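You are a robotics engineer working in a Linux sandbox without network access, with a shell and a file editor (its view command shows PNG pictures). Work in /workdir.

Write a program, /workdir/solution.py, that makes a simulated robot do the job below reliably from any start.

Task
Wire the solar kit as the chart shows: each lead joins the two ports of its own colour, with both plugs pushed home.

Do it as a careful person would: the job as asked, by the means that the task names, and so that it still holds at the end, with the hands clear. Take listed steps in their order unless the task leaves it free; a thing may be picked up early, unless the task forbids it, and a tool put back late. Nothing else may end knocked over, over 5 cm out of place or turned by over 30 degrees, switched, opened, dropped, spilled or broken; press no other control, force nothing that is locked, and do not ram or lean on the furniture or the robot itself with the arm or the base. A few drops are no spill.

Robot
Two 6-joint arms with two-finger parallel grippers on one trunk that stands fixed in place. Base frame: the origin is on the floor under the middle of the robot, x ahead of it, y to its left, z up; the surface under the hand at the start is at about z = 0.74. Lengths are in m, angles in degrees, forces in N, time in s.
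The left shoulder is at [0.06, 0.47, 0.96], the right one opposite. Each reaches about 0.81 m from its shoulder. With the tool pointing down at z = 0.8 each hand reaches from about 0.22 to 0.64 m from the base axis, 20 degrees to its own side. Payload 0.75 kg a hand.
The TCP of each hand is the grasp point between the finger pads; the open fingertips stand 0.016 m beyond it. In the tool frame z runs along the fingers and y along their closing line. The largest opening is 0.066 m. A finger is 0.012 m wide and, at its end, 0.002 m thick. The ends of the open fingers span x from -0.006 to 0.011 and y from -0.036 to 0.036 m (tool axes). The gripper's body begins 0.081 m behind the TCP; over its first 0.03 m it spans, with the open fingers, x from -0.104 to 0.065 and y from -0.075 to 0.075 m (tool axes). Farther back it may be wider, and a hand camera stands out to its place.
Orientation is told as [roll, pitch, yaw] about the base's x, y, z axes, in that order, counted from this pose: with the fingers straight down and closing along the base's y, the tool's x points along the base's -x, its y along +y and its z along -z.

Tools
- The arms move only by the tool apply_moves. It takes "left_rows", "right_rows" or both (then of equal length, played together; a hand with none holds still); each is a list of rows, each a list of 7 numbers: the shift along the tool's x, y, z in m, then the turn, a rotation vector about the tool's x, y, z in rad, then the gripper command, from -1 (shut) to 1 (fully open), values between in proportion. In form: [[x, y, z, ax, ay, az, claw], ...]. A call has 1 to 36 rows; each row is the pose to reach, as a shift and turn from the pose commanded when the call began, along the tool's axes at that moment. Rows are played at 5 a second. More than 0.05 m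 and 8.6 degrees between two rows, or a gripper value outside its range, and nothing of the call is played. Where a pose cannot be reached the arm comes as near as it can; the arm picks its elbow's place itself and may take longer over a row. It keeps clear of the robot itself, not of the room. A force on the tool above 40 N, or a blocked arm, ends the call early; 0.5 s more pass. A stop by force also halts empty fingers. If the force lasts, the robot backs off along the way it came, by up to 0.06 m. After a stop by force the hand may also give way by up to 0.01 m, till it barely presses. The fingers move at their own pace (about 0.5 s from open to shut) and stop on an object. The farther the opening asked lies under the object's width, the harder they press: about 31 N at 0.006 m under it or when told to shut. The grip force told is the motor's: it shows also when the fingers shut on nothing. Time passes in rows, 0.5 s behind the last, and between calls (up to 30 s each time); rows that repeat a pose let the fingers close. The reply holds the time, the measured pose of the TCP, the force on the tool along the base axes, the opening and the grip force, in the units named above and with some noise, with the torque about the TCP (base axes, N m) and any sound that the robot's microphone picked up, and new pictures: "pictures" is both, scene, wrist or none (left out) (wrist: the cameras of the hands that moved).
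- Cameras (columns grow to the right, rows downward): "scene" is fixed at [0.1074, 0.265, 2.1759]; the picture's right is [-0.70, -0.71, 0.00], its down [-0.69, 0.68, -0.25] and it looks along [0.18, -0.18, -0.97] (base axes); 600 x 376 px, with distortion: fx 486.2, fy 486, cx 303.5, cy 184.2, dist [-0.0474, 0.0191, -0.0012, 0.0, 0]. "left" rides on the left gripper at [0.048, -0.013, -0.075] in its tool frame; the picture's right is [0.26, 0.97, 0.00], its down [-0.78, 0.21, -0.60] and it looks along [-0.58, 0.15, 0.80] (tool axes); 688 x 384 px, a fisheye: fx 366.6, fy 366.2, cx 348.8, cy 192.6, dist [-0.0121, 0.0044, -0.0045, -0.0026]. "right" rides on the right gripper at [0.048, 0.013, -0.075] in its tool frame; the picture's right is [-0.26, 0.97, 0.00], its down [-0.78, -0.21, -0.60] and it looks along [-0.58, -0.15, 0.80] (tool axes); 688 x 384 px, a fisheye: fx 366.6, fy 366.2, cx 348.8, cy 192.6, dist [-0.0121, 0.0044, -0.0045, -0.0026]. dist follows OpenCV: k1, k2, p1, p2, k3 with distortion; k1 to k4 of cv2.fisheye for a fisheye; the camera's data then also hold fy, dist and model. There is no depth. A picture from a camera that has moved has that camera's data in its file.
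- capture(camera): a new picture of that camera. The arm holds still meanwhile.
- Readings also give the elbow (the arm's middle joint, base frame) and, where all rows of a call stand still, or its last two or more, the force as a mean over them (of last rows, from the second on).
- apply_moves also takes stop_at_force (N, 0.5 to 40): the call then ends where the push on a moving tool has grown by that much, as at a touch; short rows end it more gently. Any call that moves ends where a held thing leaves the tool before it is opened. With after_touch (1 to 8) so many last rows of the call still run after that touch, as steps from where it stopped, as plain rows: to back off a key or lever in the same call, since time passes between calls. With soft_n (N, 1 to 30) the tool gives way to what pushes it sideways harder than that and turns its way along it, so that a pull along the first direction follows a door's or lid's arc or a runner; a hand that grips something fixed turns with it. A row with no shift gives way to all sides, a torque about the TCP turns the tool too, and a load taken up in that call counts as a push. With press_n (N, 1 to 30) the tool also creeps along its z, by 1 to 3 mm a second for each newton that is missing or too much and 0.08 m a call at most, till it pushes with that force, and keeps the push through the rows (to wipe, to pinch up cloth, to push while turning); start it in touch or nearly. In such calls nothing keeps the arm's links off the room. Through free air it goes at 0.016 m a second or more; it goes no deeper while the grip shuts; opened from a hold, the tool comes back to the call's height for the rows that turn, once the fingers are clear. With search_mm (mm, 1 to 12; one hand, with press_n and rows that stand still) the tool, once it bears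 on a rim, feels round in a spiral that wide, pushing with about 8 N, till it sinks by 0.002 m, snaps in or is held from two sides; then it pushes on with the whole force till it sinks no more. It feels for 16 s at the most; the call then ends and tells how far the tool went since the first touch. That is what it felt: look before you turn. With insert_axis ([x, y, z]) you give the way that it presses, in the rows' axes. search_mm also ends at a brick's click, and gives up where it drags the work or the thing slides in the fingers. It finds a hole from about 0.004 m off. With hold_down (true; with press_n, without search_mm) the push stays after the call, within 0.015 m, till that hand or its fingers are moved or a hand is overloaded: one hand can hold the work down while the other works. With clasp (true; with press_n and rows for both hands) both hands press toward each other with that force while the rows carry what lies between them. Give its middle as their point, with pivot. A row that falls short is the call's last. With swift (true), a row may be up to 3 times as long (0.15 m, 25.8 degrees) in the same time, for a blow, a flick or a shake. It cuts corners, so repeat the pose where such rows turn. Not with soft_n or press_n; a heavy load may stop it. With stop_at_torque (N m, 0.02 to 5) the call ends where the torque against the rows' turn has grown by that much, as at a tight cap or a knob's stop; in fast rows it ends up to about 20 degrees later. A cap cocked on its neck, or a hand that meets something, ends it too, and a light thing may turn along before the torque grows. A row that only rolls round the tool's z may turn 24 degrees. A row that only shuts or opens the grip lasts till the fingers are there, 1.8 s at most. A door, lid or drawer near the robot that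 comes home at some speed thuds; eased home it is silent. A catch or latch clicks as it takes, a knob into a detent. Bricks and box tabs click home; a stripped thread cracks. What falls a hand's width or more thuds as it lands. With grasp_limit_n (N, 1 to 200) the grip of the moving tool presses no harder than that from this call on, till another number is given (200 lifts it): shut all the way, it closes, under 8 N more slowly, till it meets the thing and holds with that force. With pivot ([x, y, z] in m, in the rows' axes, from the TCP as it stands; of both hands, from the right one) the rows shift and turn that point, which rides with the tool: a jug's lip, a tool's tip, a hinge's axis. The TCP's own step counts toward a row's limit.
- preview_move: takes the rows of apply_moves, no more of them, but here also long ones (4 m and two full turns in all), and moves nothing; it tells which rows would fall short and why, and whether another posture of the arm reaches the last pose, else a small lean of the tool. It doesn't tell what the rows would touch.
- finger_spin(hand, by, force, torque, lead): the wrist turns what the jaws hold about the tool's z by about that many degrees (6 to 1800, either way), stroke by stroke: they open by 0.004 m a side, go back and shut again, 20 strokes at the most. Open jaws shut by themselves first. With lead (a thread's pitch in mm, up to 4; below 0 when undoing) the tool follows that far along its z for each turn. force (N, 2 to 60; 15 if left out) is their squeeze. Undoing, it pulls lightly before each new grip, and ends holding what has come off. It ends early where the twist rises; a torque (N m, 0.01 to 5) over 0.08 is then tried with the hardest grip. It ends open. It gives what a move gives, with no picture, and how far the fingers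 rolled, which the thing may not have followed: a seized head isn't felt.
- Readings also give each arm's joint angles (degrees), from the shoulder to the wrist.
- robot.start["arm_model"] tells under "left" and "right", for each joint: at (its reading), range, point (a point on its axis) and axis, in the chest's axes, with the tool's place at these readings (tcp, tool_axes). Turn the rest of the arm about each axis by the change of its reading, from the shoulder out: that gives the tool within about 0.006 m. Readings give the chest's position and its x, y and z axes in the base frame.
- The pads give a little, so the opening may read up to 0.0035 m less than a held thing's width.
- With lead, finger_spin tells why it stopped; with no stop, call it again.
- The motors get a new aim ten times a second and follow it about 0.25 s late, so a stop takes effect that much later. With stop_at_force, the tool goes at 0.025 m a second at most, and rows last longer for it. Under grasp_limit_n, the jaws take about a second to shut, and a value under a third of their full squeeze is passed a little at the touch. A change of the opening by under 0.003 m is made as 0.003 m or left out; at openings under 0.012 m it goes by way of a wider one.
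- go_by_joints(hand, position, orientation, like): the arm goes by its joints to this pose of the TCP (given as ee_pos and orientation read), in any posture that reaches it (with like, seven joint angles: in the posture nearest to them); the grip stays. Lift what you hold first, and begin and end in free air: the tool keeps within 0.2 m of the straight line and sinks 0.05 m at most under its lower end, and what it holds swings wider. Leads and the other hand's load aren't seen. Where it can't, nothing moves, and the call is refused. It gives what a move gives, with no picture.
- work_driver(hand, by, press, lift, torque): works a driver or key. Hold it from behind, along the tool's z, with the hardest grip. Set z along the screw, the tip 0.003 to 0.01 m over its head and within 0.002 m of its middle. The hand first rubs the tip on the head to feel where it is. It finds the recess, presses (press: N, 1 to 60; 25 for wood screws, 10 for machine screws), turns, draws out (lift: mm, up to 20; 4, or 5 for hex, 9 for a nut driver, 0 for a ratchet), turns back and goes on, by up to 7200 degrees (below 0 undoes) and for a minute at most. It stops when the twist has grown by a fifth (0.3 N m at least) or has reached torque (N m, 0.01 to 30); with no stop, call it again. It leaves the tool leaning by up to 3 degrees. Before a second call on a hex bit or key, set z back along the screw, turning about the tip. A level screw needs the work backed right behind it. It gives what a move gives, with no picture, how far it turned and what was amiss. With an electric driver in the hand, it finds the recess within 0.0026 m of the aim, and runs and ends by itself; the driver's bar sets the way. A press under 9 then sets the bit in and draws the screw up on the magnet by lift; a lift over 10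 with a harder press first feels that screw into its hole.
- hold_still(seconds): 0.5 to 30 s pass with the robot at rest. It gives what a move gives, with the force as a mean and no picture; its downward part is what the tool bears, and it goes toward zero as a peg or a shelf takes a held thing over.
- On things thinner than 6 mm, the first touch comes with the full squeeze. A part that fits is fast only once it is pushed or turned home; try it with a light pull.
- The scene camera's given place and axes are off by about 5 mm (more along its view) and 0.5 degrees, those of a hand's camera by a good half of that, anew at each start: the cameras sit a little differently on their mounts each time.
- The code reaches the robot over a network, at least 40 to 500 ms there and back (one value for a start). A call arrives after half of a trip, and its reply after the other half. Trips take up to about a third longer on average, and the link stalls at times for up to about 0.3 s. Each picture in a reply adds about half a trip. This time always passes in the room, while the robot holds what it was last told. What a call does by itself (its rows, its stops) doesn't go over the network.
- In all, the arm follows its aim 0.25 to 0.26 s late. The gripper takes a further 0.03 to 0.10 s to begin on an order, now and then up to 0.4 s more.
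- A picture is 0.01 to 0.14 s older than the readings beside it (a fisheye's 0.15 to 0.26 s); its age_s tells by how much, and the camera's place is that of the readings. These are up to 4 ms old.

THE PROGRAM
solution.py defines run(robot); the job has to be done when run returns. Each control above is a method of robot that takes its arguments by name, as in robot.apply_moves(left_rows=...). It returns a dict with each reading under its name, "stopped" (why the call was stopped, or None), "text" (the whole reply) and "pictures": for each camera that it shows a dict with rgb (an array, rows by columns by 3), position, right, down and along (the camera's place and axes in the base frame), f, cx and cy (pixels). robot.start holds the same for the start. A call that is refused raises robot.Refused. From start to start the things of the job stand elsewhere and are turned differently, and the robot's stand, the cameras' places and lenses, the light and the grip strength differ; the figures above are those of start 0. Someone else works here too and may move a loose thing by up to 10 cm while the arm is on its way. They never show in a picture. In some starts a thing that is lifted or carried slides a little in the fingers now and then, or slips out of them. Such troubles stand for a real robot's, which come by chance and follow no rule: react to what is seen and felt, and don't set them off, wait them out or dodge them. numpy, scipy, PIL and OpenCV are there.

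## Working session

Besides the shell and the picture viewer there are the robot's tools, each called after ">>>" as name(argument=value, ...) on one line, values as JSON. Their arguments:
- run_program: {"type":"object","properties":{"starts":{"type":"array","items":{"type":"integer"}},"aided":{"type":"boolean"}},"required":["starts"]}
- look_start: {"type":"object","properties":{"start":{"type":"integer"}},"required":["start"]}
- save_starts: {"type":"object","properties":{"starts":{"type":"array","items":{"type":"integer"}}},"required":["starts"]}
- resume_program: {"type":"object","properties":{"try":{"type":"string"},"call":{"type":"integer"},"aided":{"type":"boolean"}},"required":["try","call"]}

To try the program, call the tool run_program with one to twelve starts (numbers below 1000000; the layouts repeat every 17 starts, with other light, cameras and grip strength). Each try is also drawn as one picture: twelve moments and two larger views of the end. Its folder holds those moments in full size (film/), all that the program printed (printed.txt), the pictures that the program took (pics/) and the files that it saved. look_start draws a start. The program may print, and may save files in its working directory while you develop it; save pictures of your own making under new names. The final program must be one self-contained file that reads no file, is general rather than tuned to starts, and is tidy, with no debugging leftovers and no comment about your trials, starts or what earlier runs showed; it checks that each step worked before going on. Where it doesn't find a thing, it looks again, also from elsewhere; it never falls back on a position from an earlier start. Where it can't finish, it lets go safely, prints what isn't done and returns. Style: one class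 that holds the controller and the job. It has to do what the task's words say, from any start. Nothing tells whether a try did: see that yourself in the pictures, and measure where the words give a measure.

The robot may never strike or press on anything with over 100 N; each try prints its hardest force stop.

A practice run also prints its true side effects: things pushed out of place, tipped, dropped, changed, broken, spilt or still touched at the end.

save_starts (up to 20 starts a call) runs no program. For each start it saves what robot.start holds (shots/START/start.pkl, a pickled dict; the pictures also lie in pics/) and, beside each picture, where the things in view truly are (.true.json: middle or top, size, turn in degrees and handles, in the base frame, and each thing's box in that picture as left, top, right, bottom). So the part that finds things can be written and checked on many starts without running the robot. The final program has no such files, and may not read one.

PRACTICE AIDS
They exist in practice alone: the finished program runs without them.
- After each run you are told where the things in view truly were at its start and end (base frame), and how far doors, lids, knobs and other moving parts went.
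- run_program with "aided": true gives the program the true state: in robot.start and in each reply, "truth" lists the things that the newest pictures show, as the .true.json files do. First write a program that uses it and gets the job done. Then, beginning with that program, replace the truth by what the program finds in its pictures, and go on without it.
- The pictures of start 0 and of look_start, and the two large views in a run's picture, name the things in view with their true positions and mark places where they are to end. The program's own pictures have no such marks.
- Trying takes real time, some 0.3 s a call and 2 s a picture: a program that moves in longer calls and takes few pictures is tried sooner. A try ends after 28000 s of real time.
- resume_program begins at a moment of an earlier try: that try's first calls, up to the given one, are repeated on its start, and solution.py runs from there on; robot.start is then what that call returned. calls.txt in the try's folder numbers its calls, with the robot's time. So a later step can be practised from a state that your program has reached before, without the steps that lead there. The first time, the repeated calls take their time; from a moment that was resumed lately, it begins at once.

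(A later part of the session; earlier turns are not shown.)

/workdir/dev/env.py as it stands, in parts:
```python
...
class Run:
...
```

```bash
cd /workdir && cat src/b_zjob.py src/z_dev.py dev/env.py dev/lib.py
```

```text
    def survey_kit(self):
        """Look at the ports from many sides, which calibrates both arms."""
        routes = {"left": STATIONS, "right": STATIONS[:1] + STATIONS[:0:-1]}
        for stations in zip(*routes.values()):
            self.move({hand: [hand_pose((x, SIDE[hand] * y, z), lean, SIDE[hand] * yaw,
                                        SIDE[hand] * roll)]
                       for hand, (x, y, z, lean, yaw, roll) in zip(HANDS, stations)}, rest=2)
            for hand in HANDS:
                self.look(hand)
        places = np.sort([port.along for colour in COLOURS for port in self.ports_of(colour)])
        self.middle = np.median(places)

    def ports_of(self, colour):
        """The two ports of a colour, from left to right."""
        ports = sorted((port for port in self.ports if port.colour == colour),
                       key=lambda port: -port.seen)
        return sorted(ports[:2], key=lambda port: -port.along)

    def home(self, port):
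        """The pose of a plug that is pushed home in a port."""
        return self.face @ frame((-BODY[0] - HOME_GAP, port.along, 0))

    # ------------------------------------------------------------ getting about

    def travel(self, hand, *goals):
        """Up, across and down to the goals, with the other hand out of the way."""
        other = HANDS[hand == "left"]
        if SIDE[hand] * (goals[-1][1, 3] - self.goal[other][1, 3]) < 0.4:
            self.park(other)
        self.lag[hand] = np.zeros(6)
        route = [pose.copy() for pose in (self.pose(hand), goals[0])]
        for pose in route:
            pose[0, 3] = min(pose[0, 3], self.face[0, 3] - 0.06)
            pose[2, 3] = max(pose[2, 3], TRAVEL_HEIGHT)
        if not self.move({hand: route + list(goals)}, rest=1):
            raise Trouble(f"the {hand} hand was stopped on its way")

    def park(self, hand):
        self.travel(hand, hand_pose((0.33, SIDE[hand] * 0.44, 0.93), 0))

    # ------------------------------------------------------------ finding plugs

    def scan(self, hand, place, yaw=0.0):
        """Look down on a place on the table and note the plugs that lie there."""
        pose = hand_pose((*place[:2], LYING), 0, yaw) @ frame((0.07, -SIDE[hand] * 0.02, -0.17))
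        pose[0, 3] = max(pose[0, 3], 0.26)
        self.opening[hand] = FULL_OPENING
        self.travel(hand, pose)
        view = self.look(hand)
        view.plugs = find_plugs(view, self.face[0, 3])
        kept = [old for old in self.loose
                if np.linalg.norm(old.pose[:2, 3] - place[:2]) > 0.02
                and all(new.colour != old.colour or distance(new.pose, old.pose) > 0.02
                        for new in view.plugs)]
        self.loose = view.plugs + kept
        return view

    def sweep(self, yaw=0.0):
        for hand in HANDS:
            for y in (0.06, 0.24, 0.42):
                self.scan(hand, np.array([0.42, SIDE[hand] * y]), SIDE[hand] * yaw)

    def find(self, colour, count):
        """Where this many loose plugs of a colour lie now, from left to right."""
        for _ in range(6):
            known = [plug for plug in self.loose if plug.colour == colour]
            if len(known) < count:
                self.sweep()
                continue
            places = np.array([plug.pose[:2, 3] for plug in known[:count]])
            if np.ptp(places, axis=0).max() < 0.1:
                places = places.mean(0, keepdims=True)
            seen = []
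            for place in places:
                view = self.scan(HANDS[int(place[1] < 0)], place)
                for plug in view.plugs:
                    plug.view = view
                    if plug.colour == colour and all(
                            distance(plug.pose, other.pose) > 0.012 for other in seen):
                        seen.append(plug)
            self.loose = seen + [plug for plug in self.loose if plug.colour != colour]
            if len(seen) >= count:
                seen = sorted(seen, key=lambda plug: -plug.score)[:count]
                return sorted(seen, key=lambda plug: -plug.pose[1, 3])
        raise Trouble(f"the {colour} plugs were not found")

    # ------------------------------------------------------------ planning

    def grips(self, hand, poses, leans, turns=(0,)):
        """Ways to grip plugs at these poses: the hold, the twist that eases it and its worth."""
        options = []
        for lean, turn, twist in product(leans, turns, (0, -9, 9)):
            hold = hand_pose(GRIP_POINT, lean, turn)
            grasp = poses @ turned(yaw=twist) @ hold
            margin = self.margin_along(hand, grasp @ frame((0, 0, -0.05)), grasp)
            worth = np.minimum(margin, 10) - 0.15 * abs(lean - 42) - 0.4 * abs(twist) - turn / 60
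            options.append(Record(hand=hand, hold=hold, twist=twist,
                                  worth=np.where(margin > 2, worth, -np.inf)))
        return options

    def seat_for(self, hand, hold, port):
        """The home pose, rolled about the pin as suits the arm best, and its worth."""
        rolls = np.arange(-30, 31, 10)
        homes = self.home(port) @ np.array([turned(roll) for roll in rolls])
        margin = self.margin_along(hand, homes @ frame((-0.05, 0, 0)) @ hold, homes @ hold)
        pushing = joint_margin(self.arm[hand], self.posture(hand, homes @ frame((0.015, 0, 0)) @ hold))
        margin = np.minimum(margin, pushing)
        worth = np.where(margin > 3, np.minimum(margin, 12) - 0.15 * np.abs(rolls), -np.inf)
        return homes[worth.argmax()], worth.max()

    def direct_grips(self, poses, port):
        """Grips with which plugs at these poses can go straight into the port."""
        options = [grip for hand in HANDS for grip in self.grips(hand, poses, LEANS)]
        for grip in options:
            if grip.worth.max() > -np.inf:
                grip.worth = grip.worth + self.seat_for(grip.hand, grip.hold, port)[1]
        return options

    # ------------------------------------------------------------ handling a plug

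    def pick(self, plug, grip):
        """Grip a plug by its sides and lift it."""
        hand, hold = grip.hand, turned(yaw=grip.twist) @ grip.hold
        self.opening[hand] = 0.03
        self.travel(hand, *(plug.pose @ hold @ frame((0, 0, -back)) for back in (0.09, 0.05)))
        self.settle(hand)
        seen = fit_plug(self.look(hand), plug.colour, plug.pose, DOUBT_LYING)
        if seen.score < 0.6:
            raise Trouble(f"the {plug.colour} plug is not where it was")
        grasp = turned(yaw=heading(seen.pose), at=seen.pose[:3, 3]) @ hold
        for back in (0.028, 0.012):
            self.move({hand: [grasp @ frame((0, 0, -back))]}, pace=0.012, rest=1)
            self.settle(hand)
        self.move({hand: [grasp]}, pace=0.006, rest=1)
        self.set_fingers(hand, 0.0)
        self.loose = [other for other in self.loose if other is not plug]
        if not 0.010 < self.reading[hand + "_opening"] < 0.0155:
            raise Trouble(f"the {plug.colour} plug is not squarely in the fingers")
        self.held[hand] = Record(colour=plug.colour, hold=grip.hold)

    def measure_hold(self, hand):
        """Look how the plug sits in the fingers."""
        held = self.held[hand]
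        view = self.look(hand)
        plug = fit_plug(view, held.colour, self.pose(hand) @ inverse(held.hold), DOUBT_HELD)
        if plug.score < 0.55:
            raise Trouble(f"the {held.colour} plug has slipped")
        held.hold = inverse(plug.pose) @ self.pose(hand)
        return plug

    def let_go(self, hand, opening=0.028):
        """Open the fingers and draw them back along their own line."""
        self.set_fingers(hand, opening)
        self.held.pop(hand, None)
        self.move({hand: [self.pose(hand) @ frame((0, 0, -0.05))]}, pace=0.015, rest=1)

    def lay_down(self, hand, spot):
        held = self.held[hand]
        self.travel(hand, nudged(spot, (0, 0, 0.04)) @ held.hold)
        self.measure_hold(hand)
        for height in (0.015, 0.001):
            self.settle(hand)
            self.move({hand: [nudged(spot, (0, 0, height)) @ held.hold]}, pace=0.012, rest=1)
        self.let_go(hand)
        self.loose.insert(0, Record(colour=held.colour, pose=spot, score=1.0))

    def insert(self, hand, port):
        """Line the held plug up with the port and push it home."""
        held = self.held[hand]
        home, _ = self.seat_for(hand, held.hold, port)
        rolled = inverse(self.home(port)) @ home

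        def at(back):
            return self.home(port) @ rolled @ frame((-back, 0, 0)) @ held.hold

        self.travel(hand, nudged(at(0.085), (0, 0, 0.03)), at(0.075), at(0.05))
        self.settle(hand)
        self.measure_hold(hand)
        for back in (0.034, 0.022):
            self.move({hand: [at(back)]}, pace=0.008, rest=1)
            self.settle(hand)
        self.measure_hold(hand)
        self.move({hand: [at(0.014)]}, pace=0.004, rest=1)
        self.settle(hand)
        snapped = self.push(hand, at)
        self.move({hand: [at(0)]}, pace=0.005)
        self.let_go(hand, 0.026)
        plug = fit_plug(self.look(hand), held.colour, self.home(port) @ rolled, DOUBT_SEATED)
        port.wired = snapped and plug.score > 0.5

    def push(self, hand, at):
        for back in (0.007, 0.0, -0.005, -0.009, -0.013, -0.017, -0.021):
            whole = self.move({hand: [at(back)]}, pace=0.004, rest=1)
            if "snap" in self.reading["text"]:
                return True
            if not whole:
                break
        return False

    # ------------------------------------------------------------ the job

    def relay(self, plug, port):
        """Lay a plug on a free spot from which a hand can take it to its port."""
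        spots = np.array([turned(yaw=yaw, at=(x, y, LYING)) for yaw in (-20, 0, 20)
                          for x in np.arange(0.34, self.face[0, 3] - 0.05, 0.015)
                          for y in np.arange(-0.1, 0.101, 0.01)])
        onward = np.max([grip.worth for grip in self.direct_grips(spots, port)], 0)
        view = self.scan(HANDS[int(plug.pose[1, 3] < 0)], np.array([0.42, 0.0]))
        xs, ys = np.meshgrid(np.arange(-0.04, 0.031, 0.002), np.arange(-0.035, 0.036, 0.002))
        near = np.c_[xs.ravel(), ys.ravel(), np.full(xs.size, -0.004), np.ones(xs.size)]
        taken = ~(labels_at(view, np.einsum("nij,kj->nki", spots, near)[..., :3]) < 0)
        room = np.where(taken, plug_distance(near[:, :3]), 0.025).min(1)
        best = Record(worth=-np.inf)
        for hand in HANDS:
            for grip in self.grips(hand, plug.pose, LEANS + (20, 10, 0), (0, 180)):
                if grip.worth > -np.inf:
                    grasps = spots @ grip.hold
                    margin = self.margin_along(hand, nudged_all(grasps, 0.04), grasps)
                    worth = grip.worth + onward + np.minimum(margin, 10) + 1000 * np.minimum(room, 0.022)
                    worth = np.where(margin > 2, worth, -np.inf)
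                    if worth.max() > best.worth:
                        best = Record(worth=worth.max(), grip=grip, spot=spots[worth.argmax()], room=room[worth.argmax()])
        if best.worth == -np.inf:
            raise Trouble(f"no hand can take the {plug.colour} plug")
        print('   relay to',best.spot[:2,3],heading(best.spot),'room',best.room)
        self.pick(plug, best.grip)
        self.lay_down(best.grip.hand, best.spot)

    def advance(self, colour):
        """Take one plug of a lead to its port, or nearer to it."""
        ports = [port for port in self.ports_of(colour) if not port.wired]
        plugs = self.find(colour, len(ports))
        jobs = [Record(plug=plug, port=port,
                       grip=max(self.direct_grips(plug.pose, port), key=lambda grip: grip.worth))
                for plug, port in zip(plugs, ports)]
        stranded = [job for job in jobs if job.grip.worth == -np.inf]
        if stranded:
            job = min(stranded, key=lambda job: abs(job.plug.pose[1, 3]))
            return self.relay(job.plug, job.port)
        job = min(jobs, key=lambda job: max(
            [distance(self.home(job.port), other.plug.pose) for other in jobs if other is not job],
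            default=0))
        self.pick(job.plug, job.grip)
        self.insert(job.grip.hand, job.port)

    def wire(self, colour):
        for _ in range(8):
            if all(port.wired for port in self.ports_of(colour)):
                return
            try:
                self.advance(colour)
            except Trouble as trouble:
                print(trouble)
                for hand in HANDS:
                    if self.opening[hand] < 0.02:
                        self.let_go(hand)

    def run(self):
        self.survey_kit()
        self.sweep()
        for colour in ORDER:
            self.wire(colour)
        for hand in HANDS:
            self.park(hand)


def nudged_all(poses, height):
    return frame((0, 0, height)) @ poses


LEANS = (46, 42, 38, 34, 30, 26)
DOUBT_LYING = np.r_[0.005, 0.005, 0.0015, np.radians([2, 2, 10])]
DOUBT_HELD = np.r_[0.003, 0.0015, 0.003, np.radians([1.5, 6, 1.5])]
DOUBT_SEATED = np.r_[0.005, 0.002, 0.002, np.radians([4, 2, 2])]
ORDER = ("white", "green", "red", "purple", "yellow", "orange", "blue")


def run(robot):
    SolarKitWiring(robot).run()


# ======================= development wrapper
import pickle as _pickle, time as _time, traceback as _tb
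np.set_printoptions(linewidth=220,suppress=True,precision=1)
_LOG=dict(calls=[],views=[],fits=[],events=[])
class _Robot:
    def __init__(s,r): s.r=r; s.start=r.start; s.Refused=r.Refused; s.n=0
    def __getattr__(s,name):
        f=getattr(s.r,name)
        def call(**k):
            rep=f(**k); s.n+=1
            _LOG['calls'].append((name,k,{a:b for a,b in rep.items() if a!='pictures'}))
            return rep
        return call
def _say(w,*a): print('%3d %5.0f'%(w.robot.n,w.reading['t']),*a)
def _extra(r): return [l[:150] for l in r['text'].split('\n') if not l.startswith(('left_','right_','t:','chest','left joints','right joints','stops so far','taken','truth'))] or ''
def _wrap(name,before=None,after=None):
    f=getattr(SolarKitWiring,name)
    def g(w,*a,**k):
        if before: before(w,*a,**k)
        r=f(w,*a,**k)
        if after: after(w,r,*a,**k)
        return r
    setattr(SolarKitWiring,name,g)
def _state(w,hand):
    m=gap(w.goal[hand],w.pose(hand)); r=w.reading
    return '%s P%s miss%s%s F%s op %.1f'%(hand[0],w.pose(hand)[:3,3]*1000,m[:3]*1000,np.degrees(m[3:]),r[hand+'_force'],r[hand+'_opening']*1000)
def _view(w,v,hand,*a):
    v.n=w.robot.n; v.tool=w.pose(hand)
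    _LOG['views'].append({k:x for k,x in vars(v).items() if k in ('n','hand','pose','read','joints','lens','focal','middle','tool')})
_wrap('take_in',after=_view)
def _moved(w,ok,goals,*a,**k):
    import sys
    caller=sys._getframe(2).f_code.co_name
    if not ok or caller in _VERBOSE or _extra(w.reading):
        for hand in goals: _say(w,'    ',caller,_state(w,hand),_extra(w.reading))
_VERBOSE={'push','insert','pick','set_fingers'}
_wrap('move',after=_moved)
_fit_plug=fit_plug
def fit_plug(view,colour,guess,doubt,*a,**k):
    import sys
    r=_fit_plug(view,colour,guess,doubt,*a,**k); caller=sys._getframe(1).f_code.co_name
    _LOG['fits'].append(dict(n=view.n,caller=caller,colour=colour,guess=guess,doubt=doubt,pose=r.pose,score=r.score))
    if caller!='find_plugs':
        d=gap(inverse(guess)@r.pose,np.eye(4)); print('%3d       '%view.n,'    fit',caller,colour,'%.2f'%r.score,d[:3]*1000,np.degrees(d[3:]))
    return r
_pp=lambda p:'%s(%.0f,%.0f,%.0f)%.2f'%(p.colour[:3],p.pose[0,3]*1000,p.pose[1,3]*1000,heading(p.pose),p.score)
_lean=lambda h:np.degrees(np.arctan2(h[0,2],-h[2,2]))
_wrap('scan',after=lambda w,v,hand,place,*a,**k:_say(w,'  scan',hand[0],np.array(place[:2])*1000,' '.join(map(_pp,v.plugs))))
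_wrap('pick',before=lambda w,p,g,*a,**k:_say(w,'PICK',g.hand,_pp(p),'lean %.0f twist %d worth %.1f'%(_lean(g.hold),g.twist,g.worth)))
def _ins(w,hand,port):
    h,worth=w.seat_for(hand,w.held[hand].hold,port); _say(w,'INSERT',hand,port.colour,'%.0f'%(port.along*1000),'roll %.0f worth %.1f'%(np.degrees(np.arctan2(h[2,1],h[2,2])),worth))
_wrap('insert',before=_ins,after=lambda w,r,hand,port:_say(w,'WIRED' if port.wired else 'NOT WIRED',port.colour))
_wrap('lay_down',before=lambda w,hand,s:_say(w,'LAY',hand,s[:2,3]*1000,'%.0f'%heading(s)))
def _cal(w,*a):
    _say(w,'CAL',len(w.sightings),w.face[:3,3]*1000,'%.2f'%heading(w.face),[(p.colour[:3],round(float(p.along)*1000),p.seen) for p in sorted(w.ports,key=lambda p:-p.along)])
    for h in HANDS: e=w.errors[h]; print('       ',np.degrees(e[:6]),e[6:9]*1000,np.degrees(e[9:]))
_wrap('survey_kit',after=_cal)
def _scene(w,*a): w.robot.capture(camera='scene')
_wrap('advance',after=_scene)
def run(robot):
    t=_time.process_time(); w=SolarKitWiring(_Robot(robot))
    try: w.run()
    except Exception: print(_tb.format_exc())
    _cal(w); print('cpu %.0f'%(_time.process_time()-t),'wired',sum(p.wired for p in w.ports))
    _LOG['end']=dict(face=w.face,errors=w.errors,ports=[vars(p) for p in w.ports],sightings=[vars(s) for s in w.sightings])
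    _pickle.dump(_LOG,open('log.pkl','wb'))
import sys,time,glob; sys.path.insert(0,'/workdir/dev')
from lib import *
exec(''.join(open(f).read() for f in sorted(glob.glob('/workdir/src/[ab]_*.py'))))
np.set_printoptions(suppress=True,precision=2,linewidth=220)
class Fake:
    def __init__(s,i): s.start=load(i)
def raw_view(p,pose=None):
    read=np.eye(4); read[:3,:3]=Rotation.from_matrix(np.array([p['right'],p['down'],p['along']]).T).as_matrix(); read[:3,3]=p['position']
    v=Record(rgb=np.asarray(p['rgb'],np.float32),pose=read if pose is None else pose,lens=np.r_[np.flip(p['dist']),1.0],focal=np.array([p['f'],p['fy']]),middle=np.array([p['cx'],p['cy']]),likeness={})
    v.smooth=cv2.GaussianBlur(v.rgb,(0,0),0.7); v.labels=lead_pixels(v); return v
def overlay(im,view,fit,M=np.eye(3)[:2],col=(0,255,255),r=3):
    eye=carried(inverse(fit.pose),view.pose[:3,3]); pts,_=plug_outline(eye); uv=project(view,carried(fit.pose,pts))
    T=lambda p:tuple(np.round((M@np.r_[p,1])*4).astype(int))
    for p in uv: cv2.circle(im,T(p),r,col,-1,cv2.LINE_AA,2)
    cv2.circle(im,T(project(view,carried(fit.pose,(BODY[0]+PIN_LENGTH,0,0)))),10,(255,0,255),1,cv2.LINE_AA,2)
def draw(view,fit,size=300,text='',wide=0.033):
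    c=project(view,fit.pose[:3,3]); span=wide/distance(fit.pose,view.pose)*view.focal[0]; k=size/2/span
    M=np.array([[-k,0,size/2+k*c[0]],[0,-k,size/2+k*c[1]]]); im=cv2.warpAffine(view.rgb,M,(size,size),flags=cv2.INTER_CUBIC).clip(0,255).astype(np.uint8)
    overlay(im,view,fit,M); cv2.putText(im,'%s %.2f'%(text,fit.score),(4,14),0,0.45,(255,255,255),1,cv2.LINE_AA); return im
def label_image(view):
    pal=np.array(list(COLOURS.values())+[(0,0,0)],np.uint8); return pal[view.labels.astype(int)]
class Run:
    def __init__(s,name):
        s.dir=glob.glob(f'/workdir/runs/{name}*')[0]; s.log=pickle.load(open(s.dir+'/log.pkl','rb')); s.V={v['n']:v for v in s.log['views']}
        files=sorted((f for f in glob.glob(s.dir+'/pics/*.png') if not os.path.basename(f).startswith('000')),key=lambda f:int(os.path.basename(f).split('_')[0]))
        ns=[i+1 for i,c in enumerate(s.log['calls']) if c[0]=='capture']; s.file=dict(zip(ns[::-1],files[::-1]))
    def view(s,n):
        d=s.V[n]; v=raw_view(loadpic(s.file[n]),d['pose']); v.__dict__.update(d); return v
    def fits(s,caller=None): return [Record(**f) for f in s.log['fits'] if caller is None or f['caller'] in caller]
def states(R,start):
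    w=SolarKitWiring(Fake(start)); out=[]
    for n,(name,k,rep) in enumerate(R.log['calls'],1):
        w.reading={**w.reading,**rep}
        if name!='apply_moves': continue
        whole=not rep['stopped'] and 'out of reach' not in rep['text']
        for hand in HANDS:
            rows=k.get(hand+'_rows')
            if not rows: continue
            w.aim[hand]=w.aim[hand]@frame(rows[-1][:3],rows[-1][3:6]) if whole else w.read_pose(hand)
            arm=w.arm[hand]; q=w.joints(hand); chain=np.array(links(arm,q)); tool=w.read_pose(hand)
            axes=np.einsum('nij,nj->ni',chain[:,:3,:3],arm.axes); pts=np.einsum('nij,nj->ni',chain[:,:3,:3],arm.points)+chain[:,:3,3]
            J=np.vstack([np.cross(axes,tool[:3,3]-pts).T,axes.T]); W=np.r_[rep[hand+'_force'],rep[hand+'_moment']]
            out.append(Record(n=n,hand=hand,whole=whole,q=q,J=J,W=W,tau=-J.T@W,dq=np.linalg.solve(J,gap(w.aim[hand],tool)),aim=w.aim[hand],tool=tool,rows=len(rows),text=rep['text']))
    return out
import pickle, json, numpy as np, cv2, os
def load(i): return pickle.load(open(f'/workdir/shots/{i}/start.pkl','rb'))
def loadpic(path):
    p=json.load(open(path.replace('.png','.json')))
    p['rgb']=cv2.imread(path)[...,::-1].copy()
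    return p
class Cam:
    def __init__(s,p):
        s.p=np.array(p['position'],float); R=np.array([p['right'],p['down'],p['along']],float).T
        u,_,vt=np.linalg.svd(R); s.R=u@vt
        s.K=np.array([[p['f'],0,p['cx']],[0,p.get('fy',p['f']),p['cy']],[0,0,1]]); s.d=np.array(p['dist'],float); s.fish=p['model']=='fisheye'; s.rgb=p['rgb']
    def projc(s,c):
        c=np.asarray(c,float)
        if s.fish:
            r=np.hypot(c[...,0],c[...,1])+1e-12; t=np.arctan2(r,c[...,2]); t2=t*t
            k=t*(1+t2*(s.d[0]+t2*(s.d[1]+t2*(s.d[2]+t2*s.d[3]))))/r
            x,y=c[...,0]*k,c[...,1]*k
        else:
            a,b=c[...,0]/c[...,2],c[...,1]/c[...,2]; r2=a*a+b*b; k1,k2,p1,p2,k3=s.d
            k=1+r2*(k1+r2*(k2+r2*k3)); x=a*k+2*p1*a*b+p2*(r2+2*a*a); y=b*k+p1*(r2+2*b*b)+2*p2*a*b
        return np.stack([s.K[0,0]*x+s.K[0,2],s.K[1,1]*y+s.K[1,2]],-1)
    def proj(s,P): return s.projc((np.asarray(P,float)-s.p)@s.R)
    def rayc(s,uv):
        uv=np.asarray(uv,float); sh=uv.shape[:-1]; q=uv.reshape(-1,1,2)
        if s.fish:
            x=(q[:,0,0]-s.K[0,2])/s.K[0,0]; y=(q[:,0,1]-s.K[1,2])/s.K[1,1]; rd=np.hypot(x,y)+1e-12; t=rd.copy()
            for _ in range(8):
                t2=t*t; t=rd/(1+t2*(s.d[0]+t2*(s.d[1]+t2*(s.d[2]+t2*s.d[3]))))
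            v=np.stack([x/rd*np.sin(t),y/rd*np.sin(t),np.cos(t)],-1)
        else:
            n=cv2.undistortPoints(q,s.K,s.d)[:,0]; v=np.c_[n,np.ones(len(n))]; v/=np.linalg.norm(v,axis=1)[:,None]
        return v.reshape(sh+(3,))
    def ray(s,uv): return s.rayc(uv)@s.R.T
    def onz(s,uv,z):
        r=s.ray(uv); return s.p+r*((z-s.p[2])/r[...,2])[...,None]
    def ortho(s,z=0.747,x=(0.15,0.75),y=(-0.6,0.6),res=0.001):
        X,Y=np.meshgrid(np.arange(x[1],x[0],-res),np.arange(y[1],y[0],-res),indexing='ij')
        uv=s.proj(np.stack([X,Y,np.full_like(X,z)],-1)).astype(np.float32)
        return cv2.remap(s.rgb,uv[...,0],uv[...,1],cv2.INTER_CUBIC)
def save(name,img): cv2.imwrite('/workdir/dev/'+name,np.ascontiguousarray(img[...,::-1]))
def grid(L,n):
    L=list(L)
    while len(L)%n: L.append(np.zeros_like(L[0]))
    return np.vstack([np.hstack(L[i:i+n]) for i in range(0,len(L),n)])
```

```bash
cd /workdir && ls runs runs/007* && head -60 runs/007*/calls.txt && head -120 runs/007*/printed.txt
```

```text
runs:
002_start3
003_start3
004_start3
005_start3
007_start3

runs/007_start3:
calls.txt
film
film.png
log.pkl
pics
printed.txt
solution.py
1 2.9 s apply_moves
2 3.2 s capture
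3 4.1 s capture
4 7.8 s apply_moves
5 8.1 s capture
6 9.0 s capture
7 13.7 s apply_moves
8 14.1 s capture
9 15.1 s capture
10 19.1 s apply_moves
11 19.5 s capture
12 20.4 s capture
13 23.8 s apply_moves
14 24.1 s capture
15 24.9 s capture
16 28.8 s apply_moves
17 29.1 s capture
18 29.9 s capture
19 34.5 s apply_moves
20 34.8 s capture
21 35.6 s capture
22 39.1 s apply_moves
23 39.5 s capture
24 42.8 s apply_moves
25 43.1 s capture
26 46.4 s apply_moves
27 46.8 s capture
28 51.1 s apply_moves
29 51.4 s capture
30 54.7 s apply_moves
31 55.0 s capture
32 58.2 s apply_moves
33 58.5 s capture
34 62.1 s apply_moves
35 62.4 s capture
36 66.4 s apply_moves
37 66.7 s capture
38 72.0 s apply_moves
39 77.8 s apply_moves
40 78.2 s capture
41 80.3 s apply_moves
42 81.7 s apply_moves
43 83.2 s apply_moves
44 84.8 s apply_moves
45 88.7 s apply_moves
46 89.0 s capture
47 91.0 s apply_moves
48 92.4 s apply_moves
49 92.7 s capture
50 94.9 s apply_moves
51 96.7 s apply_moves
52 98.1 s apply_moves
53 99.5 s apply_moves
54 101.0 s apply_moves
55 102.4 s apply_moves
56 103.9 s apply_moves
57 105.3 s apply_moves
58 107.1 s apply_moves
59 109.2 s apply_moves
60 110.8 s apply_moves
 21    34 CAL 49 [535.8   0.  782. ] -0.71 [('yel', 379, 4), ('red', 271, 5), ('whi', 180, 4), ('yel', 102, 4), ('red', 66, 3), ('whi', 30, 3), ('ora', -6, 3), ('gre', -42, 2), ('blu', -78, 4), ('pur', -114, 3), ('ora', -181, 2), ('gre', -261, 3), ('blu', -343, 5), ('pur', -418, 4)]
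        [ 1.  -0.2  0.3 -0.7 -2.2  0.3] [ 0.9  0.1 -3.6] [-0.2  0.2  0.1]
        [-1.1 -0.3  0.1  0.9  2.3  1.5] [-0.4  1.3  2.5] [0.1 0.2 0.2]
 23    39   scan l [420.  60.] yel(401,285,-138)0.81 yel(421,233,31)0.55 whi(480,-16,18)1.00 whi(462,41,18)1.00 blu(446,-234,21)1.00 pur(389,55,-17)1.00 pur(406,113,-15)1.00
 25    43   scan l [420. 240.] yel(440,241,25)1.00 yel(410,292,27)1.00 gre(424,405,21)0.60 pur(389,54,-20)1.00 pur(406,113,-18)1.00
 27    46   scan l [420. 420.] yel(406,290,30)0.77 yel(425,235,22)0.64 whi(433,670,14)0.59 gre(445,347,16)0.91 gre(422,403,18)1.00 pur(405,112,-20)1.00
 29    51   scan r [420. -60.] yel(437,238,-156)0.98 red(490,-134,-4)1.00 red(484,-78,-5)1.00 whi(480,-17,18)1.00 pur(389,54,-17)1.00 pur(406,112,-15)1.00
 31    55   scan r [ 420. -240.] red(506,-132,13)0.62 whi(445,35,24)0.56 blu(474,-288,24)1.00 blu(446,-234,24)1.00 pur(389,53,-16)1.00
 33    58   scan r [ 420. -420.] whi(433,-689,92)0.87 ora(450,-451,-18)1.00 ora(470,-394,-18)1.00
 35    62   scan r [ 432.9 -688.9] whi(436,-949,85)0.70 ora(461,-391,-13)0.92 ora(442,-448,-17)0.87
 37    66   scan l [445.3  34.6] yel(434,238,-149)0.89 yel(403,287,-140)0.85 whi(480,-16,18)1.00 whi(462,41,18)1.00 blu(474,-288,22)1.00 blu(447,-235,22)1.00 pur(389,55,-17)1.00 pur(406,113,-16)1.00
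 37    66 PICK right whi(480,-16,18)1.00 lean 42 twist 0 worth 17.7
 40            fit pick white 1.00 [-0.6  0.2  0.5] [-0.1  0.3  0.2]
 41    80      pick r P[457.  -22.4 782.4] miss[ 0.3 -0.9  0.6][ 0.  -0.  -0.2] F[-7.1, -10.5, 5.3] op 30.0 
 42    82      pick r P[468.1 -20.4 770.6] miss[-0.6  0.4  0.5][ 0.  -0.  -0.1] F[-7.5, -9.4, 5.8] op 30.0 
 43    83      pick r P[474.6 -16.7 763.2] miss[ 0.5 -0.9 -1. ][-0.  -0.2 -0.1] F[-7.5, -11.0, 5.9] op 30.0 
 44    85      set_fingers r P[474.8 -15.9 763.3] miss[ 0.4 -1.7 -1.1][-0.1 -0.5 -0.1] F[-7.2, -11.0, 5.5] op 12.9 
 44    85 INSERT right white 31 roll 20 worth 7.7
 46            fit measure_hold white 0.78 [ 1.8  0.8 -2.3] [-0.1 -1.7  0.6]
 47    91      insert r P[479.2  26.9 797.6] miss[ 1.5 -1.9  0.5][ 0.1 -0.2 -0.3] F[-8.2, -13.4, 5.0] op 12.9 
 48    92      insert r P[492.3  24.6 798.3] miss[ 0.4  0.2 -0.2][-0.1  0.1 -0.2] F[-9.0, -14.3, 5.1] op 12.9 
 49            fit measure_hold white 0.86 [-0.2  0.  -0.2] [-0.2 -0.5  0.4]
 50    95      insert r P[500.5  26.8 797.7] miss[ 0.4 -2.3  0.6][-0.  0. -0.] F[-9.3, -15.0, 4.2] op 12.9 
 51    97      push r P[506.4  25.6 799. ] miss[ 1.5 -1.2 -0.6][-0.  -0.  -0.2] F[-10.6, -15.3, 4.6] op 12.9 
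 52    98      push r P[507.6  28.6 797.5] miss[ 7.3 -4.3  0.9][ 0.2 -0.5 -0.4] F[-14.6, -18.1, 6.9] op 12.9 
 53   100      push r P[507.7  33.2 795.6] miss[12.2 -8.9  2.7][ 0.1 -0.6 -1.2] F[-15.2, -17.7, 5.8] op 12.9 
 54   101      push r P[507.9  35.6 795. ] miss[ 16.  -11.3   3.4][ 0.1 -0.9 -1.3] F[-17.2, -18.9, 5.2] op 12.9 
 55   102      push r P[508.   37.8 794.3] miss[ 19.9 -13.6   4.1][ 0.1 -0.9 -1.7] F[-17.5, -18.4, 5.5] op 12.9 
 56   104      push r P[508.3  42.  792.9] miss[ 23.6 -17.8   5.5][ 0.1 -1.  -2. ] F[-20.0, -20.2, 5.8] op 12.9 
 57   105      push r P[508.4  45.  792.3] miss[ 27.5 -20.8   6.1][-0.  -1.2 -2.2] F[-21.8, -20.5, 6.6] op 12.9 
 58   107      insert r P[508.   28.3 779.2] miss[ 6.9 -4.  19.2][ 1.1 -1.  -0.3] F[10.6, 20.7, -10.3] op 12.9 
 59   109      set_fingers r P[514.7  21.3 780.5] miss[ 0.2  3.  17.9][ 0.9 -0.8  0.4] F[9.8, 15.9, -7.0] op 25.8 
 61            fit insert white 0.46 [ 4.4 -3.6  0.6] [ 4.5 -0.5 -4.5]
 61   111 NOT WIRED white
 64   119   scan r [ 436.5 -948.6] whi(435,-1206,-101)0.64
 66   124   scan l [462.   41.2] yel(440,240,24)1.00 yel(410,291,29)1.00 whi(511,40,13)1.00 whi(464,40,167)0.75 blu(447,-235,23)1.00 blu(473,-287,27)1.00 pur(389,54,-17)1.00 pur(406,113,-16)1.00
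 68   128   scan l [420.   0.] yel(435,239,-146)0.97 red(509,-71,-12)1.00 whi(512,40,11)1.00 whi(469,41,166)0.88 blu(446,-235,22)1.00 blu(466,-290,18)0.66 pur(389,54,-17)1.00 pur(400,114,-14)0.74
   relay to [0.3 0.1] -20.0 room 0.017999999999999995
 68   128 PICK left whi(464,40,167)0.75 lean -34 twist 0 worth 5.8
 70            fit pick white 0.58 [ 1.1 -1.2  1.1] [ 1.1 -0.1  7.6]
the white plug is not where it was
 72   137   scan l [490.6  40.6] yel(441,240,24)1.00 yel(404,287,-140)0.85 red(492,-133,-5)1.00 whi(512,40,12)1.00 whi(465,42,3)1.00 blu(474,-289,25)0.71 blu(447,-235,24)0.96 pur(407,112,-16)1.00
 72   137 PICK left whi(512,40,12)1.00 lean 42 twist 0 worth 20.6
 74            fit pick white 1.00 [-1.5  0.3  0.8] [-0.9 -0.1 -0.3]
 75   145      pick l P[486.6  35.2 782. ] miss[ 1.6 -0.1  1.2][-0.1 -0.1  0.1] F[-8.7, 12.1, 5.2] op 30.0 
 76   146      pick l P[498.7  35.9 771.8] miss[-0.1  1.4 -0.4][-0.2 -0.   0.1] F[-9.4, 11.5, 5.7] op 30.0 
 77   148      pick l P[506.3  38.2 762.2] miss[0.2 0.6 0.3][0.  0.3 0.2] F[-8.6, 12.5, 5.7] op 30.0 
 78   149      set_fingers l P[506.6  37.8 762.1] miss[-0.1  1.   0.4][0.3 0.4 0.2] F[-3.7, 5.3, 4.4] op 12.9 
 78   149 INSERT left white 30 roll 0 worth 12.0
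 80            fit measure_hold white 0.82 [0.3 0.5 0.5] [ 0.4 -0.4  0.1]
 81   155      insert l P[479.2  29.5 796.1] miss[2.9 1.2 0.4][-0.  -0.1  0.4] F[-8.3, 9.9, 4.0] op 12.9 
 82   156      insert l P[493.4  29.9 796.6] miss[ 0.6  0.7 -0.1][0.3 0.2 0.1] F[-8.3, 11.5, 4.1] op 12.9 
 83            fit measure_hold white 0.81 [-0.1  0.4 -0.4] [0.7 0.7 0.2]
 84   159      insert l P[501.7  28.4 796.2] miss[0.3 1.8 0.6][-0.2 -0.3  0. ] F[-8.9, 11.4, 3.4] op 12.9 
 85   160      push l P[507.3  30.4 796.3] miss[ 1.7 -0.3  0.5][-0.1 -0.3 -0. ] F[-10.9, 11.8, 4.6] op 12.9 
 86   162      push l P[508.6  28.1 795.6] miss[7.4 1.9 1.2][-0.1 -0.7 -0.6] F[-23.9, 23.8, 12.1] op 12.9 
 87   163      push l P[508.4  27.9 795.5] miss[12.6  2.1  1.3][-0.3 -1.  -1.1] F[-2.9, 1.3, 2.6] op 12.9 ['stopped in row 3 (left hand): the force on the tool passed its limit at 40 N (the readings are from after the stop); the commanded pose is now the mea']
 88   165      insert l P[508.5  27.8 794.4] miss[7.4 2.2 2.4][-0.2 -0.3 -0.6] F[-9.1, 0.7, 8.8] op 12.9 
 89   168      set_fingers l P[508.2  28.  794.7] miss[7.8 2.  2.1][-0.3 -0.4 -0.9] F[-3.6, 4.1, -0.5] op 25.8 
 91            fit insert white 0.56 [-2.7  2.8 -0.7] [0.1 0.8 0.1]
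 91   170 NOT WIRED white
 94   174   scan l [420.  60.] yel(404,287,-141)0.85 whi(466,49,9)1.00 whi(507,38,13)1.00 blu(447,-235,21)1.00 pur(390,54,-17)1.00 pur(407,112,-16)1.00
 96   178   scan l [420. 240.] yel(441,240,24)1.00 yel(411,292,28)1.00 gre(413,397,-142)0.76 pur(389,54,-20)1.00 pur(407,112,-18)1.00
 98   182   scan l [420. 420.] yel(410,292,29)1.00 yel(430,237,23)0.74 whi(440,671,15)0.56 gre(444,347,17)1.00 gre(423,403,18)0.96 pur(406,112,-20)1.00
100   189   scan r [420. -60.] yel(440,239,-159)0.96 red(491,-133,-7)1.00 red(510,-71,-11)1.00 whi(507,38,11)1.00 pur(390,54,-17)1.00 pur(407,112,-15)1.00
102   193   scan r [ 420. -240.] red(507,-133,12)0.63 whi(446,45,12)0.66 blu(474,-288,23)1.00 blu(447,-234,23)1.00 pur(389,54,-15)0.96
104   196   scan r [ 420. -420.] whi(429,-691,95)0.89 ora(450,-451,-19)1.00 ora(470,-394,-18)1.00
106   200   scan r [ 428.7 -690.7] whi(516,-907,132)0.76 ora(457,-391,-16)0.82 ora(438,-448,-16)0.78
108   205   scan l [445.6  45.2] yel(435,238,-149)0.90 yel(404,287,-140)0.83 whi(466,49,7)1.00 whi(507,39,14)1.00 blu(447,-234,23)1.00 blu(473,-286,29)1.00 pur(389,54,-17)1.00 pur(407,113,-15)1.00
108   205 PICK left whi(507,39,14)1.00 lean 42 twist 0 worth 19.3
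110            fit pick white 1.00 [-1.2  0.2  0.8] [-0.9  0.  -0.6]
111   212      pick l P[482.5  31.2 784.7] miss[ 1.3  2.3 -1.3][ 0.1  0.2 -0.1] F[-7.4, 9.6, 4.9] op 30.0 
112   214      pick l P[495.9  37.2 771.3] miss[-1.6 -1.2  0.2][-0.4 -0.1  0.2] F[-7.7, 12.5, 4.9] op 30.0 
113   215      pick l P[501.9  36.2 762.4] miss[0.2 1.5 0.2][ 0.1 -0.1  0.2] F[-9.6, 12.5, 5.7] op 30.0 
114   217      set_fingers l P[502.   35.9 762.3] miss[0.  1.8 0.2][ 0.2 -0.1  0.1] F[-8.2, 11.7, 4.7] op 12.9 
114   217 INSERT left white 30 roll 0 worth 12.0
116            fit measure_hold white 0.81 [ 0.5  1.2 -0.2] [ 0.9 -0.1  0.2]
117   223      insert l P[480.8  28.1 798.3] miss[ 1.1  1.9 -1.1][ 0.  -0.   0.3] F[-7.0, 9.7, 3.9] op 12.9 
118   224      insert l P[494.2  29.8 796.1] miss[-0.3  0.1  1.1][0.1 0.1 0.1] F[-8.8, 11.4, 3.8] op 12.9 
119            fit measure_hold white 0.84 [ 0.2 -0.2  0. ] [ 0.7 -0.5 -0.1]
120   226      insert l P[501.4  29.8 797.9] miss[ 0.4  0.3 -0.7][ 0.1 -0.  -0.2] F[-8.7, 12.1, 4.0] op 12.9 
121   228      push l P[507.1  28.3 797.1] miss[1.7 1.8 0.1][ 0.2  0.  -0.1] F[-10.1, 11.9, 3.7] op 12.9 
122   229      push l P[507.7  27.1 796.3] miss[8.1 2.9 0.9][-0.2 -0.4 -0.3] F[-20.6, 21.0, 10.7] op 12.9 
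123   231      push l P[507.1  26.3 796. ] miss[13.7  3.7  1.2][-0.1 -0.9 -0.8] F[-3.4, 2.7, 0.6] op 12.9 ['stopped in row 3 (left hand): the force on the tool passed its limit at 40 N (the readings are from after the stop); the commanded pose is now the mea']
124   232      insert l P[507.   23.2 794.4] miss[8.8 6.8 2.8][-0.2 -0.9  0.3] F[-14.3, 13.6, 5.8] op 12.9 
125   235      set_fingers l P[506.7  23.2 794.2] miss[9.1 6.9 3. ][-0.2 -1.   0.3] F[-2.4, 4.9, 0.1] op 25.8 
127            fit insert white 0.50 [-1.3 -3.7 -1.7] [ 0.  -0.1  1.3]
127   236 NOT WIRED white
130   241   scan r [ 515.9 -906.9] whi(496,-1060,87)0.67
132   245   scan l [465.8  48.8] yel(441,240,23)1.00 yel(406,289,-142)0.88 whi(509,31,10)1.00 whi(465,49,8)1.00 blu(447,-235,23)1.00 blu(475,-289,24)0.57 pur(390,54,-17)1.00 pur(407,113,-15)1.00
132   245 PICK left whi(509,31,10)1.00 lean 42 twist 0 worth 19.2
134            fit pick white 1.00 [-1.1 -0.2  0.8] [-1.   0.3 -0.7]
135   253      pick l P[484.   25.2 782.6] miss[1.6 1.7 0.7][-0.1  0.   0.4] F[-7.7, 11.8, 4.1] op 30.0 
136   255      pick l P[497.   28.8 770.9] miss[-0.8 -0.2  0.5][ 0.1 -0.   0. ] F[-9.3, 11.8, 5.8] op 30.0 
137   256      pick l P[504.3  29.1 762.3] miss[-0.1  0.8  0.2][-0.   0.1 -0.1] F[-9.7, 13.1, 4.8] op 30.0 
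138   258      set_fingers l P[504.4  28.9 762.1] miss[-0.2  1.   0.4][ 0.1  0.1 -0.1] F[-4.3, 4.1, 4.1] op 12.9 
138   258 INSERT left white 30 roll 0 worth 12.0
140            fit measure_hold white 0.83 [ 0.5  0.9 -0.3] [ 0.6 -0.4  0.1]
141   263      insert l P[480.5  27.  797. ] miss[1.6 3.1 0.2][ 0.2 -0.1  0.3] F[-8.3, 10.8, 4.1] op 12.9 
142   265      insert l P[494.3  31.7 795.6] miss[-0.1 -1.7  1.7][ 0.1 -0.2  0.2] F[-8.6, 10.4, 4.2] op 12.9 
143            fit measure_hold white 0.86 [-0.4 -0.   0.1] [ 0.5 -0.2 -0. ]
144   267      insert l P[501.6  27.3 797.6] miss[ 1.   2.8 -0.4][0.  0.2 0.1] F[-8.4, 12.5, 3.2] op 12.9 
145   269      push l P[508.3  30.7 796.5] miss[ 1.3 -0.7  0.7][-0.1 -0.3  0.1] F[-10.5, 12.6, 5.5] op 12.9 
146   270      push l P[509.2  29.  796.4] miss[7.4 1.  0.8][-0.1 -0.8 -0.2] F[-21.9, 20.7, 9.1] op 12.9 
147   272      push l P[509.5  28.4 796.3] miss[12.1  1.5  0.8][-0.4 -1.  -0.8] F[-5.1, 5.5, 2.0] op 12.9 ['stopped in row 3 (left hand): the force on the tool passed its limit at 40 N (the readings are from after the stop); the commanded pose is now the mea']
148   273      insert l P[509.6  28.1 796.2] miss[7.  1.8 0.9][-0.2 -1.  -0.9] F[-14.3, 10.9, 8.9] op 12.9 
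149   276      set_fingers l P[509.4  28.3 796.3] miss[7.2 1.6 0.8][-0.2 -1.1 -1. ] F[-3.7, 4.9, -0.1] op 25.8 
151            fit insert white 0.39 [-1.9  1.  -0.6] [ 0.8  1.8 -3.2]
151   278 NOT WIRED white
the right hand cannot reach [ 0.4 -1.   0.9]
the right hand cannot reach [ 0.4 -1.   0.9]
the right hand cannot reach [ 0.4 -1.   0.9]
154   283   scan l [433.6 375. ] yel(411,292,28)1.00 yel(439,241,25)0.58 whi(464,51,-179)0.95 gre(443,347,17)1.00 gre(423,404,20)1.00 pur(406,113,-20)1.00 pur(389,55,-20)1.00
156   289   scan l [420.   0.] yel(438,239,-151)0.95 red(510,-68,-10)1.00 whi(508,39,12)1.00 whi(465,50,9)1.00 blu(448,-234,23)1.00 blu(470,-289,21)0.79 pur(390,54,-17)1.00 pur(405,113,-15)0.91
   relay to [ 0.4 -0.1] -20.0 room 0.025
156   289 PICK left gre(443,347,17)1.00 lean 42 twist 0 worth 10.0
158            fit pick green 1.00 [ 3.3  0.1 -2.1] [0.7 0.8 2.8]
159   299      pick l P[423.4 338.7 778.4] miss[1.9 1.5 1.7][ 0.2 -0.2  0.5] F[-4.5, 3.4, 5.0] op 30.0 
160   300      pick l P[436.8 345.3 769.9] miss[-1.5 -1.4 -1.8][-0.2  0.2 -0.1] F[-5.4, 1.9, 5.0] op 30.0 
161   302      pick l P[442.5 345.8 759. ] miss[0.4 0.8 0.3][-0.2  0.1 -0.1] F[-5.7, 1.9, 5.0] op 30.0 
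```

View /workdir/start0/pics/000_scene.png

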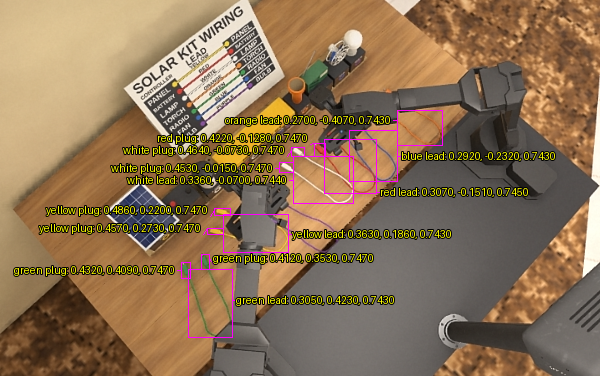

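View /workdir/start0/pics/000_right.png

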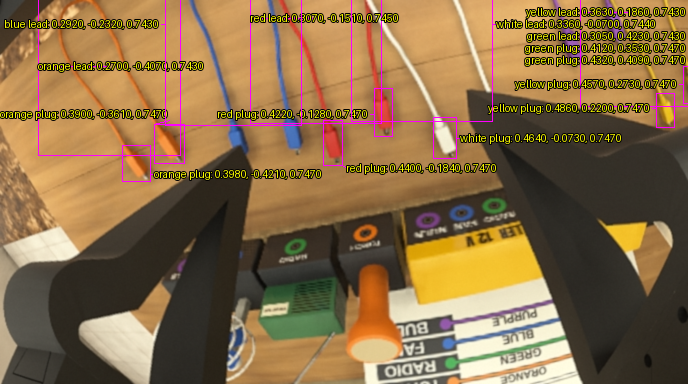

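```bash
cd /workdir && sed -n 76,90p runs/007*/calls.txt && cat shots/3/pics/*left.true.json | head -c 2500; ls shots/3 shots/3/pics; python - <<'E'
exec(open('dev/env.py').read())
R=Run('007')
for n in (84,85,86,87): print(R.log['calls'][n-1][2]['text']); print()
print(R.log['calls'][84][2].keys())
E
```

```text
76 146.1 s apply_moves
77 147.7 s apply_moves
78 149.3 s apply_moves
79 152.7 s apply_moves
80 153.0 s capture
81 155.0 s apply_moves
82 156.5 s apply_moves
83 156.9 s capture
84 159.1 s apply_moves
85 160.5 s apply_moves
86 161.9 s apply_moves
87 163.4 s apply_moves
88 164.8 s apply_moves
89 167.8 s apply_moves
90 169.6 s apply_moves
{"time_s": 0.0, "things": [{"name": "yellow lead", "centre": [0.313, 0.209, 0.744], "corners": [[0.237, 0.201, 0.746], [0.257, 0.15, 0.744], [0.416, 0.235, 0.747], [0.387, 0.284, 0.747]], "top_z": 0.747, "box": [374, -9, 453, 141]}, {"name": "yellow plug", "centre": [0.406, 0.295, 0.747], "size": [0.014, 0.014, 0.05], "yaw": -60.0, "tilt": 90, "foot_top_z": [0.74, 0.754], "box": [445, 129, 460, 159]}, {"name": "yellow plug", "centre": [0.437, 0.245, 0.747], "size": [0.014, 0.014, 0.05], "yaw": -65.0, "tilt": 90, "foot_top_z": [0.74, 0.754], "box": [404, 138, 417, 170]}, {"name": "red lead", "centre": [0.364, -0.097, 0.744], "corners": [[0.29, -0.07, 0.742], [0.29, -0.124, 0.742], [0.469, -0.127, 0.747], [0.462, -0.071, 0.747]], "top_z": 0.747, "box": [130, -24, 209, 111]}, {"name": "red plug", "centre": [0.485, -0.073, 0.747], "size": [0.014, 0.014, 0.05], "yaw": -94.0, "tilt": 90, "foot_top_z": [0.74, 0.754]}, {"name": "red plug", "centre": [0.492, -0.128, 0.747], "size": [0.014, 0.014, 0.05], "yaw": -91.0, "tilt": 90, "foot_top_z": [0.74, 0.754]}, {"name": "white lead", "centre": [0.351, -0.022, 0.744], "corners": [[0.272, -0.017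, 0.743], [0.284, -0.068, 0.746], [0.458, -0.019, 0.747], [0.439, 0.038, 0.747]], "top_z": 0.747, "box": [173, -29, 271, 124]}, {"name": "white plug", "centre": [0.461, 0.045, 0.747], "size": [0.014, 0.014, 0.05], "yaw": -71.0, "tilt": 90, "foot_top_z": [0.74, 0.754], "box": [255, 120, 269, 153]}, {"name": "white plug", "centre": [0.479, -0.012, 0.747], "size": [0.014, 0.014, 0.05], "yaw": -72.0, "tilt": 90, "foot_top_z": [0.74, 0.754]}, {"name": "orange lead", "centre": [0.345, -0.382, 0.744], "corners": [[0.263, -0.38, 0.745], [0.433, -0.439, 0.747], [0.452, -0.381, 0.747], [0.288, -0.331, 0.745]], "top_z": 0.747, "box": [-14, -47, 64, 99]}, {"name": "orange plug", "centre": [0.473, -0.388, 0.747], "size": [0.014, 0.014, 0.05], "yaw": -107.0, "tilt": 90, "foot_top_z": [0.74, 0.754], "box": [19, 84, 33, 111]}, {"name": "orange plug", "centre": [0.455, -0.445, 0.747], "size": [0.014, 0.014, 0.05], "yaw": -107.0, "tilt": 90, "foot_top_z": [0.74, 0.754], "box": [-2, 70, 13, 100]}, {"name": "green lead", "centre": [0.311, 0.336, 0.743], "corners": [[0.231, 0.338, 0.742], [0.245, 0.287, 0.742], [0.417, 0.343, 0.747], [0.396, 0.399, 0.747]], "top_z": 0.747, "box": [469, 18, 548, 160]}, {"name": "green plug", "centre": [0.417, 0.407, 0.747], "size": [0.014, 0.014, 0.05], "yaw": -70.0, "tilt": 90, "foot_top_z": [0.74, 0.754], "box": [50shots/3:
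pics
start.pkl

shots/3/pics:
000_left.json
000_left.png
000_left.true.json
000_right.json
000_right.png
000_right.true.json
000_scene.json
000_scene.png
000_scene.true.json
t: 159.1
left_ee_pos: [0.5079, 0.0431, 0.7935]
left_orientation: [0.8, -41.3, 1.1]
left_force: [-8.9, 11.4, 3.4]
left_moment: [0.18, -0.08, 0.05]
left_opening: 0.0129
left_gripper_force: 32.7
left_joint angles: [53.8, 53.0, 0.0, 66.8, -49.4, 46.2, 86.2]
left_elbow: [0.2229, 0.2478, 1.0929]
right_ee_pos: [0.3752, -0.927, 0.8969]
right_orientation: [-0.2, -0.5, 2.3]
right_force: [-2.7, 1.8, 0.0]
right_moment: [-0.03, 0.01, -0.04]
right_opening: 0.0658
right_gripper_force: 0.0
right_joint angles: [-55.5, 45.4, 0.0, 50.7, 0.3, 83.5, -57.9]
right_elbow: [0.205, -0.68, 1.1281]
left joints allow a turn about the tool's z of: [260.0, -90.0]
chest position: [0.0, 0.0, 0.9599]
chest axes: [[1.0, 0.0, 0.0], [0.0, 1.0, 0.0], [0.0, 0.0, 1.0]]

t: 160.5
left_ee_pos: [0.5134, 0.0452, 0.7935]
left_orientation: [0.7, -41.3, 1.2]
left_force: [-10.9, 11.8, 4.6]
left_moment: [0.22, -0.1, 0.12]
left_opening: 0.0129
left_gripper_force: 32.8
left_joint angles: [53.2, 53.3, 0.0, 66.3, -49.2, 45.9, 85.6]
left_elbow: [0.2248, 0.2489, 1.0919]
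right_ee_pos: [0.3752, -0.927, 0.8969]
right_orientation: [-0.2, -0.5, 2.3]
right_force: [-1.2, 3.1, 0.1]
right_moment: [-0.05, 0.02, -0.03]
right_opening: 0.0658
right_gripper_force: 0.1
right_joint angles: [-55.5, 45.4, 0.0, 50.7, 0.3, 83.5, -57.9]
right_elbow: [0.205, -0.68, 1.1281]
left joints allow a turn about the tool's z of: [260.0, -90.0]
chest position: [0.0, 0.0, 0.9599]
chest axes: [[1.0, 0.0, 0.0], [0.0, 1.0, 0.0], [0.0, 0.0, 1.0]]

t: 161.9
left_ee_pos: [0.5145, 0.0429, 0.7927]
left_orientation: [0.6, -40.8, 1.8]
left_force: [-23.9, 23.8, 12.1]
left_moment: [-0.13, -0.18, -0.04]
left_opening: 0.0129
left_gripper_force: 32.7
left_joint angles: [53.2, 54.1, 0.0, 64.6, -47.9, 46.8, 84.6]
left_elbow: [0.2259, 0.2479, 1.088]
right_ee_pos: [0.3753, -0.927, 0.8968]
right_orientation: [-0.2, -0.5, 2.3]
right_force: [-1.7, 2.4, -0.1]
right_moment: [-0.01, 0.0, 0.0]
right_opening: 0.0658
right_gripper_force: 0.1
right_joint angles: [-55.5, 45.4, 0.0, 50.7, 0.3, 83.5, -57.9]
right_elbow: [0.205, -0.68, 1.1281]
left joints allow a turn about the tool's z of: [260.0, -90.0]
chest position: [-0.0004, 0.0002, 0.9599]
chest axes: [[1.0, 0.0, 0.0005], [0.0, 1.0, -0.0002], [-0.0005, 0.0002, 1.0]]

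t: 163.4
left_ee_pos: [0.5142, 0.0426, 0.7926]
left_orientation: [0.9, -40.5, 2.1]
left_force: [-2.9, 1.3, 2.6]
left_moment: [-0.18, -0.13, -0.13]
left_opening: 0.0129
left_gripper_force: 33.5
left_joint angles: [53.3, 54.4, 0.0, 63.8, -47.2, 47.7, 84.2]
left_elbow: [0.2271, 0.2469, 1.0859]
right_ee_pos: [0.3752, -0.927, 0.8968]
right_orientation: [-0.2, -0.5, 2.3]
right_force: [1.6, -2.5, 0.8]
right_moment: [0.02, 0.12, -0.01]
right_opening: 0.0658
right_gripper_force: 0.1
right_joint angles: [-55.5, 45.4, 0.0, 50.7, 0.3, 83.5, -57.9]
right_elbow: [0.205, -0.6812, 1.1281]
left joints allow a turn about the tool's z of: [260.0, -90.0]
chest position: [-0.0002, 0.0001, 0.9599]
chest axes: [[1.0, 0.0, 0.0002], [0.0, 1.0, -0.0001], [-0.0002, 0.0001, 1.0]]
stops so far: 1, the hardest at 40 N
stopped in row 3 (left hand): the force on the tool passed its limit at 40 N (the readings are from after the stop); the commanded pose is now the measured one

dict_keys(['stopped', 'text', 't', 'left_ee_pos', 'left_orientation', 'left_force', 'left_moment', 'left_opening', 'left_gripper_force', 'left_joint angles', 'left_elbow', 'right_ee_pos', 'right_orientation', 'right_force', 'right_moment', 'right_opening', 'right_gripper_force', 'right_joint angles', 'right_elbow', "left joints allow a turn about the tool's z of", 'chest position', 'chest axes'])
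```

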